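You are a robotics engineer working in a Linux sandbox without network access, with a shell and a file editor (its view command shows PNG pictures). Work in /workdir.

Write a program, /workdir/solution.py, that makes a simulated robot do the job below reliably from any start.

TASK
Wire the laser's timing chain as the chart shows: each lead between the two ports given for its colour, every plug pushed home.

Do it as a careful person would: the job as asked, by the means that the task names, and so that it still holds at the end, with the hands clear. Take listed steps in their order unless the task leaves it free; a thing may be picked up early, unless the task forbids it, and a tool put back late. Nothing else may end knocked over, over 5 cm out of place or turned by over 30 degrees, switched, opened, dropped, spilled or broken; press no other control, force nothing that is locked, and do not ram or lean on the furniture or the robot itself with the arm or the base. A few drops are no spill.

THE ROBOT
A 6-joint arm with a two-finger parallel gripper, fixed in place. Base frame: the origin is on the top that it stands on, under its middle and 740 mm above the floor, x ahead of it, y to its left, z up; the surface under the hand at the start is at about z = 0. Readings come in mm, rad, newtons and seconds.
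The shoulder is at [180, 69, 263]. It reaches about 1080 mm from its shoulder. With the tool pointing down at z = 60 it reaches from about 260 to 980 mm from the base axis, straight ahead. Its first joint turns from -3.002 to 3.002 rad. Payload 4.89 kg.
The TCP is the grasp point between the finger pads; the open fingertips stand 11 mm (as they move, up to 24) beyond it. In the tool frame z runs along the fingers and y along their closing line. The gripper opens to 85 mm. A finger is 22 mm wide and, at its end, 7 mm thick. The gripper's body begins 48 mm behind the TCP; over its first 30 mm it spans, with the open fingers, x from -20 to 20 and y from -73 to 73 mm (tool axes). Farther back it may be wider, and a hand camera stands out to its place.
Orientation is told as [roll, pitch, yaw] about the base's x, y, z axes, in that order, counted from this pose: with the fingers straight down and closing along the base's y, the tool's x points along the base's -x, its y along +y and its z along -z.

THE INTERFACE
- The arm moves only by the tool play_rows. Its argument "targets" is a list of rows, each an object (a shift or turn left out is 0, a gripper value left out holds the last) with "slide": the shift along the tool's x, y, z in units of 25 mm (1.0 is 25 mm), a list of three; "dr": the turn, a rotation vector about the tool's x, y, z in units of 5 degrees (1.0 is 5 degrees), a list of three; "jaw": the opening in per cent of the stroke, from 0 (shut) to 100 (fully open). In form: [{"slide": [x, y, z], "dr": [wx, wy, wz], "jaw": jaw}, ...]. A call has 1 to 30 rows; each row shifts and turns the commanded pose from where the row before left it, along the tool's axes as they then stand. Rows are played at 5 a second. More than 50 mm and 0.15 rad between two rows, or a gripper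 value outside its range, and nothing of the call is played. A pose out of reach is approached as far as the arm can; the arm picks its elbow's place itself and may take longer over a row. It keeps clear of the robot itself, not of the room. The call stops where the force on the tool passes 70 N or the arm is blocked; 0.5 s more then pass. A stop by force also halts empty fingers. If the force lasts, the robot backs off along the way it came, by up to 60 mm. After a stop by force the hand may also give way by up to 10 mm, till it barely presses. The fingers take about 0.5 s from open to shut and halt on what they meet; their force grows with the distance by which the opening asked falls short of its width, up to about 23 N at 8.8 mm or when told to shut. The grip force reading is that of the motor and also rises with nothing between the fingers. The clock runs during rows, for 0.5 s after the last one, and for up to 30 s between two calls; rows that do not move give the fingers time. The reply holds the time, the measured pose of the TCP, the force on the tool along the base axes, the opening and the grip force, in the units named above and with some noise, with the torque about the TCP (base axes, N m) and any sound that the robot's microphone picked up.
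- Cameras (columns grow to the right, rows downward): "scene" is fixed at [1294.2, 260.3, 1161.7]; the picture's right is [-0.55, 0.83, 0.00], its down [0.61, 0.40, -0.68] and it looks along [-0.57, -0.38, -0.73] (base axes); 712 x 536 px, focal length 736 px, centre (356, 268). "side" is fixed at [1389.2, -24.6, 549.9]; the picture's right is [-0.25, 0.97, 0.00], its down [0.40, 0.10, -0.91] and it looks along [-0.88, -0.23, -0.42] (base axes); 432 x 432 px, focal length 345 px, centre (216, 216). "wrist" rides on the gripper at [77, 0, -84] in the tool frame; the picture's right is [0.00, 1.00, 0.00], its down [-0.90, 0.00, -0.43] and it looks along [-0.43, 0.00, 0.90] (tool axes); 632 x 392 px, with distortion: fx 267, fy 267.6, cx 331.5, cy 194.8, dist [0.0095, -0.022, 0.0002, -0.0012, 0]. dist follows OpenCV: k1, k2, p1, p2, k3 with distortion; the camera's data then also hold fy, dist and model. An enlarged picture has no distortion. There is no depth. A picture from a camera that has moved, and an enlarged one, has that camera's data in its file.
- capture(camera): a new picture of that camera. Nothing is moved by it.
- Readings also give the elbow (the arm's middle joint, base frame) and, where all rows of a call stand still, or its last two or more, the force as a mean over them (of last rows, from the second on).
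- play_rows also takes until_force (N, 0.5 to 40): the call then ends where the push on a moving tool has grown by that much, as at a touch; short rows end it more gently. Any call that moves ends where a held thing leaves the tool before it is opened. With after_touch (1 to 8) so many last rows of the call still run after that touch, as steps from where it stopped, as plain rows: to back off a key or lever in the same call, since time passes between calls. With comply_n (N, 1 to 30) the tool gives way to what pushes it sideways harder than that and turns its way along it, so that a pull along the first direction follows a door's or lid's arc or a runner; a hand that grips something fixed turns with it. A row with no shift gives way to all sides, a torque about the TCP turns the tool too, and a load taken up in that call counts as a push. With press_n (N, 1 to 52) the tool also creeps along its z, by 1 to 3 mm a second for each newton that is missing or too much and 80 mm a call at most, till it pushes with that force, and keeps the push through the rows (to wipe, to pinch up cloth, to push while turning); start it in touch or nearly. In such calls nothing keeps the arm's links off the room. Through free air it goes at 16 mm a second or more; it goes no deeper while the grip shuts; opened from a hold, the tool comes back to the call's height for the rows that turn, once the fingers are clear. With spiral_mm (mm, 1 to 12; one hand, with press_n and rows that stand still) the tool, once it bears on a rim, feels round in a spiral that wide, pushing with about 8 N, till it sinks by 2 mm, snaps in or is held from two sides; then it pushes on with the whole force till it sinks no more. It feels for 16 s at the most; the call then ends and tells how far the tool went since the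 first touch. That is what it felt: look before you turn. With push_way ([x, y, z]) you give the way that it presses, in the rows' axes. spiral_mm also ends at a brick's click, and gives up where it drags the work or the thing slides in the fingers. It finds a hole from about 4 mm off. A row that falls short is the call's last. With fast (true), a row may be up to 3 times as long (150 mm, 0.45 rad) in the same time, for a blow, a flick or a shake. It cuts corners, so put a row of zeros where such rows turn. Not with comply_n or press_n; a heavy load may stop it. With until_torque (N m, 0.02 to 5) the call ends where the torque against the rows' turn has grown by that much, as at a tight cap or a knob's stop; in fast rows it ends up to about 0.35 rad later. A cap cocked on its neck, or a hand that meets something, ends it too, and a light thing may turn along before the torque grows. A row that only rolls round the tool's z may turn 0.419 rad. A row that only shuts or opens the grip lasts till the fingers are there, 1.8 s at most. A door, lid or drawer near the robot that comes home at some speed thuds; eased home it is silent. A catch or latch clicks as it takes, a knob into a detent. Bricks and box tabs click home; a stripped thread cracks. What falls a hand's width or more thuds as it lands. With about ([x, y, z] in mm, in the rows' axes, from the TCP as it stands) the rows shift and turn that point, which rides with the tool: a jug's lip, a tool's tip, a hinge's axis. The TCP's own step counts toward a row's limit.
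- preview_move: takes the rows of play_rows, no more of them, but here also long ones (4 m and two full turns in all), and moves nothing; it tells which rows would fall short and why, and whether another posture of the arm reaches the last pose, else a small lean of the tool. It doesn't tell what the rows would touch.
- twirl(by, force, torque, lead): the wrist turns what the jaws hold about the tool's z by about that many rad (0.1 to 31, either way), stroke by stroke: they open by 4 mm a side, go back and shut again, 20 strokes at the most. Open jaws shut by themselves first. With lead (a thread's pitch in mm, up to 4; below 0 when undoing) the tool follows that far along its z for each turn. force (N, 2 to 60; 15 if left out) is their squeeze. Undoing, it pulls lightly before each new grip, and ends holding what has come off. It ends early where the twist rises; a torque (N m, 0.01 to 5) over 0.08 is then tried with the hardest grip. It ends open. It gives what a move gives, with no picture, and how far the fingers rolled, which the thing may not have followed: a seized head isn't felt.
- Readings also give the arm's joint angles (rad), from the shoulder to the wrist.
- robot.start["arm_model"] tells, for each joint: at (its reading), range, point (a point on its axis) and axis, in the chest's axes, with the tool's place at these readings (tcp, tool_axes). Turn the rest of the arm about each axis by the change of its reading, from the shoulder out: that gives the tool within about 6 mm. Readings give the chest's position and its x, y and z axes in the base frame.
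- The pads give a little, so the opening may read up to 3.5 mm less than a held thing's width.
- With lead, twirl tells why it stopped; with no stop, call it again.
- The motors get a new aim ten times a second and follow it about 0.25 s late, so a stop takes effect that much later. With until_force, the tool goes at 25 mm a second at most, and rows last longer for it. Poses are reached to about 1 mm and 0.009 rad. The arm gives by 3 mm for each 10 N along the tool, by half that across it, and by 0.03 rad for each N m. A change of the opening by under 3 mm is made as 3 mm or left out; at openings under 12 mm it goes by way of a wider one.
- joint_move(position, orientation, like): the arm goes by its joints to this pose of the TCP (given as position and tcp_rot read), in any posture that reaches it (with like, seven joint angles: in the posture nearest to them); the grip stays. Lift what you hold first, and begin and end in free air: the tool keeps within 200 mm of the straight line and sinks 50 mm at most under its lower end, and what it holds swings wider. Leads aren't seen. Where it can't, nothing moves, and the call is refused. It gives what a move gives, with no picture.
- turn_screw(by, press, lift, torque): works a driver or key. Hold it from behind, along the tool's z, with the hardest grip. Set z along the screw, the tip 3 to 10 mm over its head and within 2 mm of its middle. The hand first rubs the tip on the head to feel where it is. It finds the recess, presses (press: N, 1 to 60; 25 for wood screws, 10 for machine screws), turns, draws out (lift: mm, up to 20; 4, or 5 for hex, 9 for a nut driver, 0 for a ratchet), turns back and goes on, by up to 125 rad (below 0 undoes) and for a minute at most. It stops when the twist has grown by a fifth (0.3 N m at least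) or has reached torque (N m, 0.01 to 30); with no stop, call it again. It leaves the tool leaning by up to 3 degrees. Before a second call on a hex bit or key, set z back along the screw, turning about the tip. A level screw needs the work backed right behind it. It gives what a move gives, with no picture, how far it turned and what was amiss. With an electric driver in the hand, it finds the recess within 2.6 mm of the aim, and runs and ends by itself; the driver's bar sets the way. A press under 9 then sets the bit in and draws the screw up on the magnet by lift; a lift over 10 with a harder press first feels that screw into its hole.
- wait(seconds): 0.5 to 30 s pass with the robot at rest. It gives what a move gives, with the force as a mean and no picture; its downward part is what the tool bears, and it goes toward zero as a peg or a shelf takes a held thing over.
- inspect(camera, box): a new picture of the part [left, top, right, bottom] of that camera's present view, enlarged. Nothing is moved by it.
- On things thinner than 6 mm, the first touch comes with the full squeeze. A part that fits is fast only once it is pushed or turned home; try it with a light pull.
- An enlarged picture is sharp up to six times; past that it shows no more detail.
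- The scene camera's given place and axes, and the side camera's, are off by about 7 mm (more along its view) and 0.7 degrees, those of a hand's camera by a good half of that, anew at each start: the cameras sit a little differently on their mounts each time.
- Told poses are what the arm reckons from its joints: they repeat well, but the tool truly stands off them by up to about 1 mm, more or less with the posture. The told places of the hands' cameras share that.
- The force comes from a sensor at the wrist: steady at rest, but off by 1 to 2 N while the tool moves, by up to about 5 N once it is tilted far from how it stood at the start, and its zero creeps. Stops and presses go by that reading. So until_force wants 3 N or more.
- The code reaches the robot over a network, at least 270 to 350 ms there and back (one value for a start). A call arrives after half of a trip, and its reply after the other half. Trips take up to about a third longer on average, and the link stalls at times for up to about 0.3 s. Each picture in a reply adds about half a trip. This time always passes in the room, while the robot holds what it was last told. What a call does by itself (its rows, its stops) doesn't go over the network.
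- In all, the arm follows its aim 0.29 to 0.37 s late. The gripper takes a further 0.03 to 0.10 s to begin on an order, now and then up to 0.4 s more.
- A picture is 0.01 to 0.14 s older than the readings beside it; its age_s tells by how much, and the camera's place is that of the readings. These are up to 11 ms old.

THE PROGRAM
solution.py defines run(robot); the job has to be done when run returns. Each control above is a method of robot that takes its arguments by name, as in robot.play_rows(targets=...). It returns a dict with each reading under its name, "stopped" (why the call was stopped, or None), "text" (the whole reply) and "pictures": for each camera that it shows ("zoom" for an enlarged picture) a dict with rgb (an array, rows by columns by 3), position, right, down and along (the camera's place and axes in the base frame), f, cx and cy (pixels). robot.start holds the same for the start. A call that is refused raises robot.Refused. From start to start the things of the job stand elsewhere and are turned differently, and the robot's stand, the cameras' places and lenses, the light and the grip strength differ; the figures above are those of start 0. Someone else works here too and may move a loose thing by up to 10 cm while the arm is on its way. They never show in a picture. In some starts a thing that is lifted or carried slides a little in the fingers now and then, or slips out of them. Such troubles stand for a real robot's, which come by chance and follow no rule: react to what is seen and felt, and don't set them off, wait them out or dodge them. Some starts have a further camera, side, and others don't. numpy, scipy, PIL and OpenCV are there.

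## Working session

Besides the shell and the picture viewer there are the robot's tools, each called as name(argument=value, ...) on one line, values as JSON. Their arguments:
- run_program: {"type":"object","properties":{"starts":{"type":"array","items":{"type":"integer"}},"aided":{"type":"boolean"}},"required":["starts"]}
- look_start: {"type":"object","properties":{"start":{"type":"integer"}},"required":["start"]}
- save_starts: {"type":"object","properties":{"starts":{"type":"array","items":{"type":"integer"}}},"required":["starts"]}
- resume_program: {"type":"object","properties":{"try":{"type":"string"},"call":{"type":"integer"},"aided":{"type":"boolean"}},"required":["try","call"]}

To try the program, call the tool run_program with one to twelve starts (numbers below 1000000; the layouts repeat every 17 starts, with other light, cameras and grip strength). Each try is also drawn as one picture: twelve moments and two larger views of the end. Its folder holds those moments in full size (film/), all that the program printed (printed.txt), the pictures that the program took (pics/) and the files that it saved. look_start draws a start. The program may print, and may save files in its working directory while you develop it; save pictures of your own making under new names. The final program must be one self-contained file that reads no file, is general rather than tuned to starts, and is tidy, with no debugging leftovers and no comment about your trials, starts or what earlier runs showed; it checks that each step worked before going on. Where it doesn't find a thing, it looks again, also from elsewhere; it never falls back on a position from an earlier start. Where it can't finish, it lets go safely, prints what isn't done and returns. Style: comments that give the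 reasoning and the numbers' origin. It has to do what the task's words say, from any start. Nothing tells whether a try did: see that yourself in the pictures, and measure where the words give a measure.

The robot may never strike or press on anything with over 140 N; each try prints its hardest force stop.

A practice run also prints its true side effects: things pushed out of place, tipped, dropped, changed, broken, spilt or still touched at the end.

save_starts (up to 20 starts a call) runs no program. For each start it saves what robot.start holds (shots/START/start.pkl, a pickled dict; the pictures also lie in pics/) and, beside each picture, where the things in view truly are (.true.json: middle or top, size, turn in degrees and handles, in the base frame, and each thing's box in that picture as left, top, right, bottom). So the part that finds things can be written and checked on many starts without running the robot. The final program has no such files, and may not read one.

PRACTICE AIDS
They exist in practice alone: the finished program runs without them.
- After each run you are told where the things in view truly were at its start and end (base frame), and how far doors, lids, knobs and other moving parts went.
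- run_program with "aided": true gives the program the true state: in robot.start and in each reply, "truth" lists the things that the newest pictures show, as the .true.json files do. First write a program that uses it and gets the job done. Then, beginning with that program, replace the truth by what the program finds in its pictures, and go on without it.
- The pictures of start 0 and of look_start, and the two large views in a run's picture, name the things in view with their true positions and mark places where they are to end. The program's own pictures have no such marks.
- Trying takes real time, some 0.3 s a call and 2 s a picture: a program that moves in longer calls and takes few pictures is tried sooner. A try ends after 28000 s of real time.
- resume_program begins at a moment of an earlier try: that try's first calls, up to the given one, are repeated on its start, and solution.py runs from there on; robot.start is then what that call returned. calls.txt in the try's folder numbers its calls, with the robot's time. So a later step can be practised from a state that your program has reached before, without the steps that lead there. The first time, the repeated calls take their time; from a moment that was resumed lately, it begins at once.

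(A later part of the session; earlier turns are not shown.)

run_program(starts=[1,3,5,6,8,9,10,11], aided=true)

```text
start 1: the program ran to its end; ended at 977 s after 933 calls; force stops 0; side effects: none; picture: runs/021_start1/film.png
truly, at the start (base frame, mm): green lead middle [839.0, -145.0, 3.0]; green plug middle [678.0, -124.0, 7.0], turned 82.0 degrees; green plug middle [683.0, -163.0, 7.0], turned 92.0 degrees; white lead middle [343.0, -104.0, 3.0]; white plug middle [496.0, -59.0, 7.0], turned 107.0 degrees; white plug middle [503.0, -101.0, 7.0], turned -91.0 degrees; red lead middle [674.0, -97.0, 4.0]; red plug middle [531.0, -165.0, 7.0], turned -52.0 degrees; red plug middle [556.0, -200.0, 7.0], turned -52.0 degrees; orange lead middle [290.0, -264.0, 4.0]; orange plug middle [453.0, -244.0, 6.0], turned 95.0 degrees; orange plug middle [443.0, -293.0, 6.0], turned 87.0 degrees; yellow lead middle [735.0, -253.0, 3.0]; yellow plug middle [582.0, -308.0, 7.0], turned -62.0 degrees; yellow plug middle [605.0, -344.0, 7.0], turned 115.0 degrees; blue lead middle [221.0, -283.0, 3.0]
truly, at the end (base frame, mm): green lead middle [530.0, -293.0, 23.0]; green plug middle [370.0, -388.0, 40.0], turned 176.0 degrees; green plug middle [545.0, -388.0, 40.0], turned 40.0 degrees; white lead middle [306.0, -276.0, 20.0]; white plug middle [155.0, -388.0, 40.0], turned -180.0 degrees; white plug middle [455.0, -388.0, 40.0], turned 178.0 degrees; red lead middle [682.0, -264.0, 20.0]; red plug middle [815.0, -388.0, 40.0], turned 146.0 degrees; red plug middle [635.0, -388.0, 40.0], turned 9.0 degrees; orange lead middle [221.0, -256.0, 14.0]; orange plug middle [210.0, -388.0, 40.0], turned 1.0 degrees; orange plug middle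 [310.0, -388.0, 40.0], turned 4.0 degrees; yellow lead middle [682.0, -253.0, 14.0]; yellow plug middle [755.0, -388.0, 39.0], turned 155.0 degrees; yellow plug middle [590.0, -388.0, 40.0], turned 151.0 degrees; blue lead middle [325.0, -282.0, 8.0]
blue lead to TRIG: neither the plug nor its cable can be reached
blue lead to TRIG: neither the plug nor its cable can be reached
blue lead to TRIG: neither the plug nor its cable can be reached
blue lead to TRIG: neither the plug nor its cable can be reached
blue lead to TRIG: neither the plug nor its cable can be reached
blue lead to TRIG: neither the plug nor its cable can be reached
blue lead to TRIG: neither the plug nor its cable can be reached
Not done: no plug in TRIG.
real 693 s, cpu 91 s

start 3: the program ran to its end; ended at 1188 s after 1028 calls; force stops 0; side effects: none; picture: runs/021_start3/film.png
truly, at the start (base frame, mm): green lead middle [815.0, -238.0, 4.0]; green plug middle [672.0, -173.0, 6.0], turned 82.0 degrees; green plug middle [655.0, -211.0, 7.0], turned 115.0 degrees; white lead middle [232.0, -221.0, 3.0]; white plug middle [361.0, -119.0, 7.0], turned 98.0 degrees; white plug middle [377.0, -163.0, 7.0], turned -44.0 degrees; red lead middle [782.0, -227.0, 4.0]; red plug middle [623.0, -255.0, 6.0], turned 105.0 degrees; red plug middle [637.0, -293.0, 6.0], turned 109.0 degrees; orange lead middle [268.0, -179.0, 4.0]; orange plug middle [424.0, -218.0, 7.0], turned 70.0 degrees; orange plug middle [408.0, -258.0, 7.0], turned 75.0 degrees; yellow lead middle [697.0, -332.0, 3.0]; yellow plug middle [539.0, -303.0, 7.0], turned -56.0 degrees; yellow plug middle [558.0, -341.0, 7.0], turned 111.0 degrees; blue lead middle [270.0, -402.0, 3.0]
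truly, at the end (base frame, mm): green lead middle [811.0, -279.0, 5.0]; green plug middle [695.0, -173.0, 7.0], turned -156.0 degrees; green plug middle [683.0, -188.0, 7.0], turned -46.0 degrees; white lead middle [312.0, -298.0, 11.0]; white plug middle [374.0, -96.0, 7.0], turned -35.0 degrees; white plug middle [455.0, -438.0, 40.0], turned 104.0 degrees; red lead middle [765.0, -326.0, 16.0]; red plug middle [815.0, -438.0, 40.0], turned 2.0 degrees; red plug middle [636.0, -438.0, 40.0], turned 154.0 degrees; orange lead middle [212.0, -322.0, 12.0]; orange plug middle [207.0, -414.0, 40.0], turned -2.0 degrees; orange plug middle [310.0, -438.0, 40.0], turned 177.0 degrees; yellow lead middle [754.0, -395.0, 15.0]; yellow plug middle [755.0, -438.0, 40.0], turned -10.0 degrees; yellow plug middle [590.0, -438.0, 40.0], turned 99.0 degrees; blue lead middle [190.0, -381.0, 8.0]
blue lead to D: neither the plug nor its cable can be reached
blue lead to D: neither the plug nor its cable can be reached
blue lead to D: neither the plug nor its cable can be reached
blue lead to D: neither the plug nor its cable can be reached
blue lead to D: neither the plug nor its cable can be reached
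white lead to CH 2: the port can't be reached with the plug held so
white lead to CH 2: the port can't be reached with the plug held so
white lead to CH 2: the port can't be reached with the plug held so
white lead to CH 2: the port can't be reached with the plug held so
white lead to CH 2: the port can't be reached with the plug held so
white lead to CH 2: the port can't be reached with the plug held so
white lead to CH 2: the port can't be reached with the plug held so
white lead to CH 2: the port can't be reached with the plug held so
blue lead to D: neither the plug nor its cable can be reached
white lead to CH 2: the port can't be reached with the plug held so
blue lead to D: neither the plug nor its cable can be reached
white lead to CH 2: the port can't be reached with the plug held so
green lead to C: the fingers came down on something
green lead to C: the fingers came down on something
green lead to C: the fingers came down on something
green lead to C: the fingers came down on something
green lead to C: the fingers came down on something
green lead to C: the fingers came down on something
green lead to C: the fingers came down on something
Not done: no plug in C, GATE, D, CH 2.
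real 701 s, cpu 99 s

start 5: the program ran to its end; ended at 1342 s after 988 calls; force stops 0; side effects: none; picture: runs/021_start5/film.png
truly, at the start (base frame, mm): green lead middle [700.0, 5.0, 3.0]; green plug middle [553.0, -59.0, 7.0], turned -49.0 degrees; green plug middle [575.0, -96.0, 7.0], turned 111.0 degrees; white lead middle [300.0, -70.0, 3.0]; white plug middle [461.0, -39.0, 6.0], turned 93.0 degrees; white plug middle [456.0, -83.0, 6.0], turned 93.0 degrees; red lead middle [723.0, -288.0, 4.0]; red plug middle [592.0, -187.0, 7.0], turned -116.0 degrees; red plug middle [584.0, -222.0, 7.0], turned 105.0 degrees; orange lead middle [336.0, -149.0, 3.0]; orange plug middle [486.0, -205.0, 6.0], turned -114.0 degrees; orange plug middle [466.0, -242.0, 6.0], turned -118.0 degrees; yellow lead middle [656.0, -285.0, 3.0]; yellow plug middle [492.0, -301.0, 7.0], turned -72.0 degrees; yellow plug middle [511.0, -344.0, 7.0], turned 97.0 degrees; blue lead middle [248.0, -324.0, 3.0]
truly, at the end (base frame, mm): green lead middle [462.0, -237.0, 15.0]; green plug middle [370.0, -388.0, 40.0], turned 179.0 degrees; green plug middle [545.0, -388.0, 40.0], turned 167.0 degrees; white lead middle [366.0, -174.0, 12.0]; white plug middle [476.0, 11.0, 6.0], turned 124.0 degrees; white plug middle [455.0, -388.0, 40.0], turned 4.0 degrees; red lead middle [754.0, -275.0, 18.0]; red plug middle [635.0, -388.0, 40.0], turned 180.0 degrees; red plug middle [818.0, -345.0, 40.0], turned 10.0 degrees; orange lead middle [280.0, -242.0, 16.0]; orange plug middle [210.0, -388.0, 40.0], turned 66.0 degrees; orange plug middle [310.0, -388.0, 40.0], turned 175.0 degrees; yellow lead middle [719.0, -278.0, 14.0]; yellow plug middle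 [758.0, -345.0, 39.0], turned 40.0 degrees; yellow plug middle [590.0, -388.0, 40.0], turned 158.0 degrees; blue lead middle [297.0, -308.0, 26.0]
white lead to CH 2: the port can't be reached with the plug held so
white lead to CH 2: the port can't be reached with the plug held so
white lead to CH 2: the port can't be reached with the plug held so
white lead to CH 2: the port can't be reached with the plug held so
white lead to CH 2: the port can't be reached with the plug held so
white lead to CH 2: the port can't be reached with the plug held so
white lead to CH 2: the port can't be reached with the plug held so
white lead to CH 2: the port can't be reached with the plug held so
red lead to A: neither the plug nor its cable can be reached
white lead to CH 2: the port can't be reached with the plug held so
white lead to CH 2: the port can't be reached with the plug held so
Not done: no plug in CH 2.
real 723 s, cpu 73 s

start 6: the program ran to its end; ended at 815 s after 530 calls; force stops 0; side effects: none; picture: runs/021_start6/film.png
truly, at the start (base frame, mm): green lead middle [694.0, -33.0, 3.0]; green plug middle [536.0, -63.0, 7.0], turned -62.0 degrees; green plug middle [550.0, -103.0, 7.0], turned 98.0 degrees; white lead middle [318.0, -193.0, 3.0]; white plug middle [473.0, -145.0, 7.0], turned 108.0 degrees; white plug middle [476.0, -188.0, 7.0], turned -86.0 degrees; red lead middle [774.0, -193.0, 3.0]; red plug middle [616.0, -171.0, 7.0], turned -80.0 degrees; red plug middle [615.0, -214.0, 7.0], turned 79.0 degrees; orange lead middle [235.0, -254.0, 3.0]; orange plug middle [382.0, -191.0, 7.0], turned 106.0 degrees; orange plug middle [394.0, -234.0, 7.0], turned -88.0 degrees; yellow lead middle [699.0, -356.0, 3.0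]; yellow plug middle [560.0, -276.0, 7.0], turned -102.0 degrees; yellow plug middle [544.0, -315.0, 7.0], turned 57.0 degrees; blue lead middle [185.0, -364.0, 3.0]
truly, at the end (base frame, mm): green lead middle [462.0, -237.0, 15.0]; green plug middle [370.0, -388.0, 40.0], turned 175.0 degrees; green plug middle [545.0, -388.0, 40.0], turned 36.0 degrees; white lead middle [282.0, -301.0, 27.0]; white plug middle [155.0, -388.0, 40.0], turned 12.0 degrees; white plug middle [455.0, -388.0, 40.0], turned 18.0 degrees; red lead middle [727.0, -250.0, 18.0]; red plug middle [815.0, -388.0, 40.0], turned 179.0 degrees; red plug middle [635.0, -388.0, 40.0], turned 175.0 degrees; orange lead middle [222.0, -247.0, 21.0]; orange plug middle [210.0, -388.0, 40.0], turned 2.0 degrees; orange plug middle [309.0, -388.0, 40.0], turned 4.0 degrees; yellow lead middle [684.0, -252.0, 14.0]; yellow plug middle [755.0, -388.0, 40.0], turned 6.0 degrees; yellow plug middle [590.0, -388.0, 40.0], turned 163.0 degrees; blue lead middle [127.0, -355.0, 9.0]
blue lead to D: neither the plug nor its cable can be reached
blue lead to D: neither the plug nor its cable can be reached
blue lead to D: neither the plug nor its cable can be reached
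blue lead to D: neither the plug nor its cable can be reached
blue lead to D: neither the plug nor its cable can be reached
blue lead to D: neither the plug nor its cable can be reached
blue lead to D: neither the plug nor its cable can be reached
Not done: no plug in D.
real 493 s, cpu 51 s

start 8: the program ran to its end; ended at 1198 s after 899 calls; force stops 0; side effects: none; picture: runs/021_start8/film.png
truly, at the start (base frame, mm): green lead middle [591.0, -154.0, 3.0]; green plug middle [451.0, -231.0, 7.0], turned -43.0 degrees; green plug middle [477.0, -266.0, 7.0], turned 116.0 degrees; white lead middle [243.0, -65.0, 3.0]; white plug middle [395.0, -115.0, 7.0], turned 67.0 degrees; white plug middle [380.0, -149.0, 7.0], turned -152.0 degrees; red lead middle [810.0, -188.0, 3.0]; red plug middle [652.0, -213.0, 7.0], turned 140.0 degrees; red plug middle [664.0, -254.0, 7.0], turned 114.0 degrees; orange lead middle [355.0, -51.0, 3.0]; orange plug middle [503.0, -114.0, 7.0], turned 108.0 degrees; orange plug middle [481.0, -151.0, 7.0], turned 71.0 degrees; yellow lead middle [730.0, -201.0, 3.0]; yellow plug middle [590.0, -277.0, 6.0], turned 127.0 degrees; yellow plug middle [614.0, -312.0, 6.0], turned 129.0 degrees; blue lead middle [220.0, -288.0, 3.0]
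truly, at the end (base frame, mm): green lead middle [521.0, -301.0, 16.0]; green plug middle [545.0, -388.0, 40.0], turned 179.0 degrees; green plug middle [370.0, -388.0, 40.0], turned 19.0 degrees; white lead middle [327.0, -237.0, 11.0]; white plug middle [425.0, -120.0, 6.0], turned 91.0 degrees; white plug middle [455.0, -388.0, 39.0], turned 102.0 degrees; red lead middle [765.0, -268.0, 15.0]; red plug middle [818.0, -372.0, 40.0], turned 154.0 degrees; red plug middle [635.0, -388.0, 40.0], turned 171.0 degrees; orange lead middle [280.0, -227.0, 16.0]; orange plug middle [310.0, -388.0, 40.0], turned 86.0 degrees; orange plug middle [211.0, -375.0, 39.0], turned 9.0 degrees; yellow lead middle [697.0, -262.0, 14.0]; yellow plug middle [757.0, -373.0, 40.0], turned 167.0 degrees; yellow plug middle [590.0, -388.0, 40.0], turned 176.0 degrees; blue lead middle [303.0, -301.0, 18.0]
green lead to C: the fingers came down on something
white lead to CH 2: the port can't be reached with the plug held so
white lead to CH 2: the port can't be reached with the plug held so
white lead to CH 2: the port can't be reached with the plug held so
white lead to CH 2: the port can't be reached with the plug held so
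white lead to CH 2: the port can't be reached with the plug held so
white lead to CH 2: the port can't be reached with the plug held so
white lead to CH 2: the port can't be reached with the plug held so
white lead to CH 2: the port can't be reached with the plug held so
white lead to CH 2: the port can't be reached with the plug held so
white lead to CH 2: the port can't be reached with the plug held so
Not done: no plug in CH 2.
real 697 s, cpu 64 s

start 9: the program ran to its end; ended at 956 s after 561 calls; force stops 0; side effects: none; picture: runs/021_start9/film.png
truly, at the start (base frame, mm): green lead middle [756.0, -111.0, 3.0]; green plug middle [596.0, -131.0, 7.0], turned -65.0 degrees; green plug middle [607.0, -172.0, 7.0], turned 94.0 degrees; white lead middle [353.0, -174.0, 6.0]; white plug middle [492.0, -167.0, 7.0], turned 123.0 degrees; white plug middle [511.0, -206.0, 7.0], turned 120.0 degrees; red lead middle [727.0, -302.0, 3.0]; red plug middle [594.0, -241.0, 7.0], turned -124.0 degrees; red plug middle [567.0, -275.0, 7.0], turned 47.0 degrees; orange lead middle [263.0, -116.0, 3.0]; orange plug middle [414.0, -170.0, 7.0], turned -137.0 degrees; orange plug middle [394.0, -208.0, 7.0], turned -131.0 degrees; yellow lead middle [780.0, -366.0, 3.0]; yellow plug middle [628.0, -331.0, 7.0], turned -100.0 degrees; yellow plug middle [618.0, -373.0, 7.0], turned 74.0 degrees; blue lead middle [324.0, -413.0, 3.0]
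truly, at the end (base frame, mm): green lead middle [460.0, -299.0, 20.0]; green plug middle [370.0, -438.0, 40.0], turned 178.0 degrees; green plug middle [545.0, -438.0, 40.0], turned 10.0 degrees; white lead middle [311.0, -330.0, 15.0]; white plug middle [155.0, -438.0, 39.0], turned 151.0 degrees; white plug middle [455.0, -438.0, 40.0], turned 89.0 degrees; red lead middle [732.0, -352.0, 14.0]; red plug middle [635.0, -438.0, 40.0], turned 10.0 degrees; red plug middle [816.0, -401.0, 40.0], turned 16.0 degrees; orange lead middle [273.0, -283.0, 14.0]; orange plug middle [310.0, -438.0, 39.0], turned 90.0 degrees; orange plug middle [210.0, -438.0, 39.0], turned 14.0 degrees; yellow lead middle [713.0, -376.0, 14.0]; yellow plug middle [757.0, -413.0, 40.0], turned 16.0 degrees; yellow plug middle [590.0, -438.0, 40.0], turned 87.0 degrees; blue lead middle [215.0, -415.0, 7.0]
blue lead to D: neither the plug nor its cable can be reached
blue lead to D: neither the plug nor its cable can be reached
blue lead to D: neither the plug nor its cable can be reached
blue lead to D: neither the plug nor its cable can be reached
blue lead to D: neither the plug nor its cable can be reached
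blue lead to D: neither the plug nor its cable can be reached
blue lead to D: neither the plug nor its cable can be reached
Not done: no plug in D.
real 546 s, cpu 52 s

start 10: the program ran to its end; ended at 845 s after 559 calls; force stops 0; side effects: none; picture: runs/021_start10/film.png
truly, at the start (base frame, mm): green lead middle [822.0, -247.0, 3.0]; green plug middle [691.0, -154.0, 7.0], turned -71.0 degrees; green plug middle [671.0, -192.0, 7.0], turned 16.0 degrees; white lead middle [221.0, -223.0, 3.0]; white plug middle [359.0, -143.0, 7.0], turned 121.0 degrees; white plug middle [376.0, -183.0, 7.0], turned -77.0 degrees; red lead middle [806.0, -351.0, 3.0]; red plug middle [651.0, -313.0, 7.0], turned 63.0 degrees; red plug middle [646.0, -357.0, 6.0], turned -95.0 degrees; orange lead middle [306.0, -329.0, 3.0]; orange plug middle [450.0, -259.0, 7.0], turned -172.0 degrees; orange plug middle [463.0, -300.0, 7.0], turned 109.0 degrees; yellow lead middle [730.0, -342.0, 5.0]; yellow plug middle [576.0, -373.0, 7.0], turned 98.0 degrees; yellow plug middle [590.0, -413.0, 7.0], turned 106.0 degrees; blue lead middle [208.0, -456.0, 3.0]
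truly, at the end (base frame, mm): green lead middle [463.0, -300.0, 20.0]; green plug middle [370.0, -438.0, 39.0], turned 168.0 degrees; green plug middle [545.0, -438.0, 40.0], turned 178.0 degrees; white lead middle [337.0, -228.0, 8.0]; white plug middle [317.0, 21.0, 7.0], turned 174.0 degrees; white plug middle [455.0, -438.0, 39.0], turned 144.0 degrees; red lead middle [785.0, -346.0, 15.0]; red plug middle [822.0, -423.0, 40.0], turned 170.0 degrees; red plug middle [635.0, -438.0, 40.0], turned 2.0 degrees; orange lead middle [266.0, -288.0, 18.0]; orange plug middle [210.0, -438.0, 40.0], turned 137.0 degrees; orange plug middle [310.0, -438.0, 40.0], turned 21.0 degrees; yellow lead middle [716.0, -336.0, 4.0]; yellow plug middle [576.0, -373.0, 7.0], turned 115.0 degrees; yellow plug middle [563.0, -393.0, 6.0], turned -69.0 degrees; blue lead middle [145.0, -457.0, 6.0]
blue lead to D: neither the plug nor its cable can be reached
blue lead to D: neither the plug nor its cable can be reached
blue lead to D: neither the plug nor its cable can be reached
blue lead to D: neither the plug nor its cable can be reached
blue lead to D: neither the plug nor its cable can be reached
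blue lead to D: neither the plug nor its cable can be reached
blue lead to D: neither the plug nor its cable can be reached
Not done: no plug in B, Q-SWITCH, D, CH 2.
real 469 s, cpu 61 s

start 11: the program ran to its end; ended at 1318 s after 1423 calls; force stops 0; side effects: none; picture: runs/021_start11/film.png
truly, at the start (base frame, mm): green lead middle [738.0, -145.0, 3.0]; green plug middle [583.0, -186.0, 7.0], turned -57.0 degrees; green plug middle [600.0, -225.0, 7.0], turned 102.0 degrees; white lead middle [272.0, -164.0, 3.0]; white plug middle [430.0, -191.0, 7.0], turned 81.0 degrees; white plug middle [417.0, -232.0, 7.0], turned -117.0 degrees; red lead middle [583.0, -402.0, 3.0]; red plug middle [434.0, -343.0, 7.0], turned -94.0 degrees; red plug middle [424.0, -384.0, 7.0], turned 66.0 degrees; orange lead middle [171.0, -200.0, 3.0]; orange plug middle [326.0, -241.0, 7.0], turned 76.0 degrees; orange plug middle [309.0, -281.0, 7.0], turned -122.0 degrees; yellow lead middle [798.0, -366.0, 3.0]; yellow plug middle [638.0, -363.0, 7.0], turned -73.0 degrees; yellow plug middle [642.0, -405.0, 7.0], turned 86.0 degrees; blue lead middle [171.0, -328.0, 3.0]
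truly, at the end (base frame, mm): green lead middle [353.0, -300.0, 20.0]; green plug middle [320.0, -438.0, 40.0], turned 170.0 degrees; green plug middle [494.0, -436.0, 40.0], turned 79.0 degrees; white lead middle [264.0, -299.0, 21.0]; white plug middle [105.0, -414.0, 40.0], turned -5.0 degrees; white plug middle [405.0, -438.0, 40.0], turned 152.0 degrees; red lead middle [707.0, -415.0, 11.0]; red plug middle [764.0, -438.0, 40.0], turned 163.0 degrees; red plug middle [585.0, -438.0, 40.0], turned 13.0 degrees; orange lead middle [175.0, -170.0, 3.0]; orange plug middle [276.0, -291.0, 7.0], turned 38.0 degrees; orange plug middle [293.0, -273.0, 7.0], turned -128.0 degrees; yellow lead middle [621.0, -294.0, 20.0]; yellow plug middle [540.0, -438.0, 40.0], turned 177.0 degrees; yellow plug middle [705.0, -438.0, 40.0], turned 180.0 degrees; blue lead middle [136.0, -271.0, 5.0]
blue lead to D: the fingers came down on something
white lead to CH 2: the lead is caught
yellow lead to Q-SWITCH: the plug is not where it was seen
yellow lead to Q-SWITCH: the fingers shut to 0.0 mm
blue lead to D: neither the plug nor its cable can be reached
blue lead to D: neither the plug nor its cable can be reached
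blue lead to D: neither the plug nor its cable can be reached
blue lead to D: neither the plug nor its cable can be reached
blue lead to D: neither the plug nor its cable can be reached
orange lead to MONITOR: neither the plug nor its cable can be reached
orange lead to MONITOR: neither the plug nor its cable can be reached
orange lead to MONITOR: neither the plug nor its cable can be reached
orange lead to MONITOR: neither the plug nor its cable can be reached
orange lead to MONITOR: neither the plug nor its cable can be reached
orange lead to MONITOR: neither the plug nor its cable can be reached
orange lead to MONITOR: neither the plug nor its cable can be reached
Not done: no plug in D, TRIG, MONITOR, CH 1.
real 997 s, cpu 169 s
```

```bash
cd /workdir/dev; ls; wc -l parts/*; cat build.sh; cat parts/10_head.py parts/20_view.py
```

```text
base.py
build.sh
cam.py
closeups.py
empty.py
exp_close.py
exp_lift.py
exp_one.py
exp_s2.py
exp_scan.py
exp_survey.py
exp_tol.py
exp_tol2.py
exp_touch.py
harness.py
info.py
kept.py
logs.py
m1.png
m2.png
m3.png
montage.py
parts
pic.py
replay.py
show.py
sol.py
state016.pkl
t1.py
t10.py
t11.py
t12.py
t13.py
t2.py
t3.py
t4.py
t5.py
t6.py
t7.py
t8.py
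t9.py
   89 parts/10_head.py
   76 parts/20_view.py
  220 parts/30_ports.py
  281 parts/40_arm.py
  275 parts/50_plugs.py
   74 parts/60_survey.py
  532 parts/70_job.py
 1547 total
#!/bin/bash
# usage: build.sh [experiment.py|final]
cd /workdir/dev
if [ "$1" = final ]; then cat parts/*.py > ../solution.py; else cat parts/*.py $1 harness.py > ../solution.py; fi
cat parts/*.py > sol.py
python3 -m py_compile ../solution.py && wc -l ../solution.py
"""Wire the laser's timing chain.

Lengths are in mm, angles in rad and forces in N, in the robot's base frame unless said otherwise.
"""
import itertools
import math
import re
from dataclasses import dataclass, replace

import cv2
import numpy as np
from scipy.optimize import least_squares
from scipy.spatial.transform import Rotation

deg = math.radians
UP = np.array([0.0, 0.0, 1.0])

# The chart: each lead's colour and its two ports.
CHART = {
    "red": ("A", "LAMP"),
    "yellow": ("B", "Q-SWITCH"),
    "green": ("C", "GATE"),
    "blue": ("D", "TRIG"),
    "white": ("E", "CH 2"),
    "orange": ("MONITOR", "CH 1"),
}

# The instruments, measured on rectified pictures of their panels. In an instrument's own frame u runs along
# the panel (to the left as one faces it) from its middle, n out of the panel, and z up from the bench.
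# name: (middle in the row's frame, width, height, ports' u, knobs' u and z)
INSTRUMENTS = {
    "laser driver": (250.0, 210.0, 128.0, {"LAMP": 30.0, "Q-SWITCH": -30.0}, [(-75.0, 100.0)]),
    "delay generator": (0.0, 250.0, 104.0, {"A": 90.0, "B": 45.0, "C": 0.0, "D": -45.0, "E": -90.0}, [(-100.0, 83.0)]),
    "gate unit": (-205.0, 130.0, 104.0, {"GATE": 30.0, "MONITOR": -30.0}, []),
    "oscilloscope": (-395.0, 220.0, 144.0, {"CH 1": 60.0, "CH 2": 5.0, "TRIG": -50.0},
                     [(u, z) for u in (-55.0, -83.0) for z in (87.0, 113.0)]),
}
INSTRUMENT_DEPTH = 200.0
KNOB_RADIUS, KNOB_LENGTH = 7.0, 10.0
PORT_HEIGHT, HOLE_RADIUS, RING_RADIUS = 40.0, 3.25, 7.45

# A plug, measured on enlarged pictures, from its tip backward: pin, metal collar, coloured barrel, boot.
PIN_END, COLLAR_END, BARREL_END, BOOT_END = 9.0, 17.0, 41.0, 52.0
PIN_RADIUS, PLUG_RADIUS, BOOT_RADII, CABLE_RADIUS = 2.5, 6.5, (4.4, 3.2), 2.0

STROKE = 85.0
FINGER_END = 24.0  # the nearly shut fingertips stand this far beyond the TCP
FINGER_HALF_WIDTH = 11.0


def unit(v):
    return v / np.linalg.norm(v, axis=-1, keepdims=True)


def level(heading):
    """The level direction with this heading."""
    return np.array([math.cos(heading), math.sin(heading), 0.0])


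def wrap(angle):
    return (angle + math.pi) % math.tau - math.pi


@dataclass
class Frame:
    """A place and turn on the bench, with local coordinates (u, n, z)."""
    x: float
    y: float
    turn: float

    @property
    def axes(self):
        return np.array([level(self.turn), level(self.turn + math.pi / 2), UP])

    def to_base(self, local):
        return np.asarray(local, float) @ self.axes + [self.x, self.y, 0.0]

    def to_local(self, points):
        return (np.asarray(points, float) - [self.x, self.y, 0.0]) @ self.axes.T

    def shifted(self, u):
        return Frame(*self.to_base([u, 0.0, 0.0])[:2], self.turn)

    @property
    def inward(self):
        """The heading that points into a panel of this frame."""
        return self.turn - math.pi / 2


# ----------------------------------------------------------------------------------------------- pictures

class View:
    """A picture with its camera. `error` corrects the told camera: a turn and a shift in its own axes."""

    def __init__(self, picture, error=np.zeros(6)):
        self.rgb = picture["rgb"]
        left, _, right = np.linalg.svd([picture["right"], picture["down"], picture["along"]])
        self.told_axes, self.told_place = left @ right, np.array(picture["position"], float)
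        self.focal = np.array([picture["f"], picture.get("fy", picture["f"])], float)
        self.centre = np.array([picture["cx"], picture["cy"]], float)
        self.dist = picture.get("dist")
        self.correct(error)

    def correct(self, error):
        self.axes = Rotation.from_rotvec(error[:3]).as_matrix() @ self.told_axes
        self.place = self.told_place + error[3:] @ self.told_axes

    def _distort(self, xy):
        if self.dist is None:
            return xy
        k1, k2, p1, p2, k3 = self.dist
        x, y = xy[..., 0], xy[..., 1]
        r2 = np.minimum(x * x + y * y, 2.6)  # the polynomial folds back beyond the picture's corners
        gain = 1 + r2 * (k1 + r2 * (k2 + r2 * k3))
        return np.stack([x * gain + 2 * p1 * x * y + p2 * (r2 + 2 * x * x),
                         y * gain + p1 * (r2 + 2 * y * y) + 2 * p2 * x * y], -1)

    def project(self, points):
        local = (np.asarray(points, float) - self.place) @ self.axes.T
        return self._distort(local[..., :2] / np.maximum(local[..., 2:], 1e-3)) * self.focal + self.centre

    def ray(self, pixels):
        xy = seen = (np.asarray(pixels, float) - self.centre) / self.focal
        for _ in range(0 if self.dist is None else 20):
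            xy = xy + seen - self._distort(xy)
        return unit(np.concatenate([xy, np.ones_like(xy[..., :1])], -1) @ self.axes)

    def at_height(self, pixels, z):
        """Where the rays through these pixels meet the level z."""
        ray = self.ray(pixels)
        return self.place + ray * (z - self.place[2]) / ray[..., 2:]

    def scale(self, point):
        """Pixels per mm at this point."""
        return self.focal[0] / max((point - self.place) @ self.axes[2], 1.0)

    def shows(self, pixels, margin=0):
        height, width = self.rgb.shape[:2]
        return ((pixels >= margin) & (pixels <= np.array([width, height]) - 1 - margin)).all(-1)


def sample(image, pixels):
    """The image's values at pixels of any array shape, interpolated."""
    flat = np.clip(pixels, -10, 5000).astype(np.float32).reshape(-1, 2)
    count = len(flat)
    flat = np.resize(flat, (-(-count // 1024), 1024, 2))  # remap takes maps of limited side length only
    values = cv2.remap(image, flat, None, cv2.INTER_LINEAR, borderMode=cv2.BORDER_REPLICATE)
    return values.reshape(-1, *image.shape[2:])[:count].reshape(pixels.shape[:-1] + image.shape[2:])


def blur(image, sigma):
    return cv2.GaussianBlur(image.astype(np.float32), (0, 0), sigma)


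def peaks(score, least, radius):
    """(row, column) of the local maxima of at least that score, the best first."""
    top = cv2.dilate(score, np.ones((2 * radius + 1,) * 2, np.uint8))
    found = np.argwhere((score >= top) & (score >= least))
    return found[np.argsort(-score[tuple(found.T)])]


def grid(*axes):
    return np.stack(np.meshgrid(*axes, indexing="ij"), -1).reshape(-1, len(axes))
```

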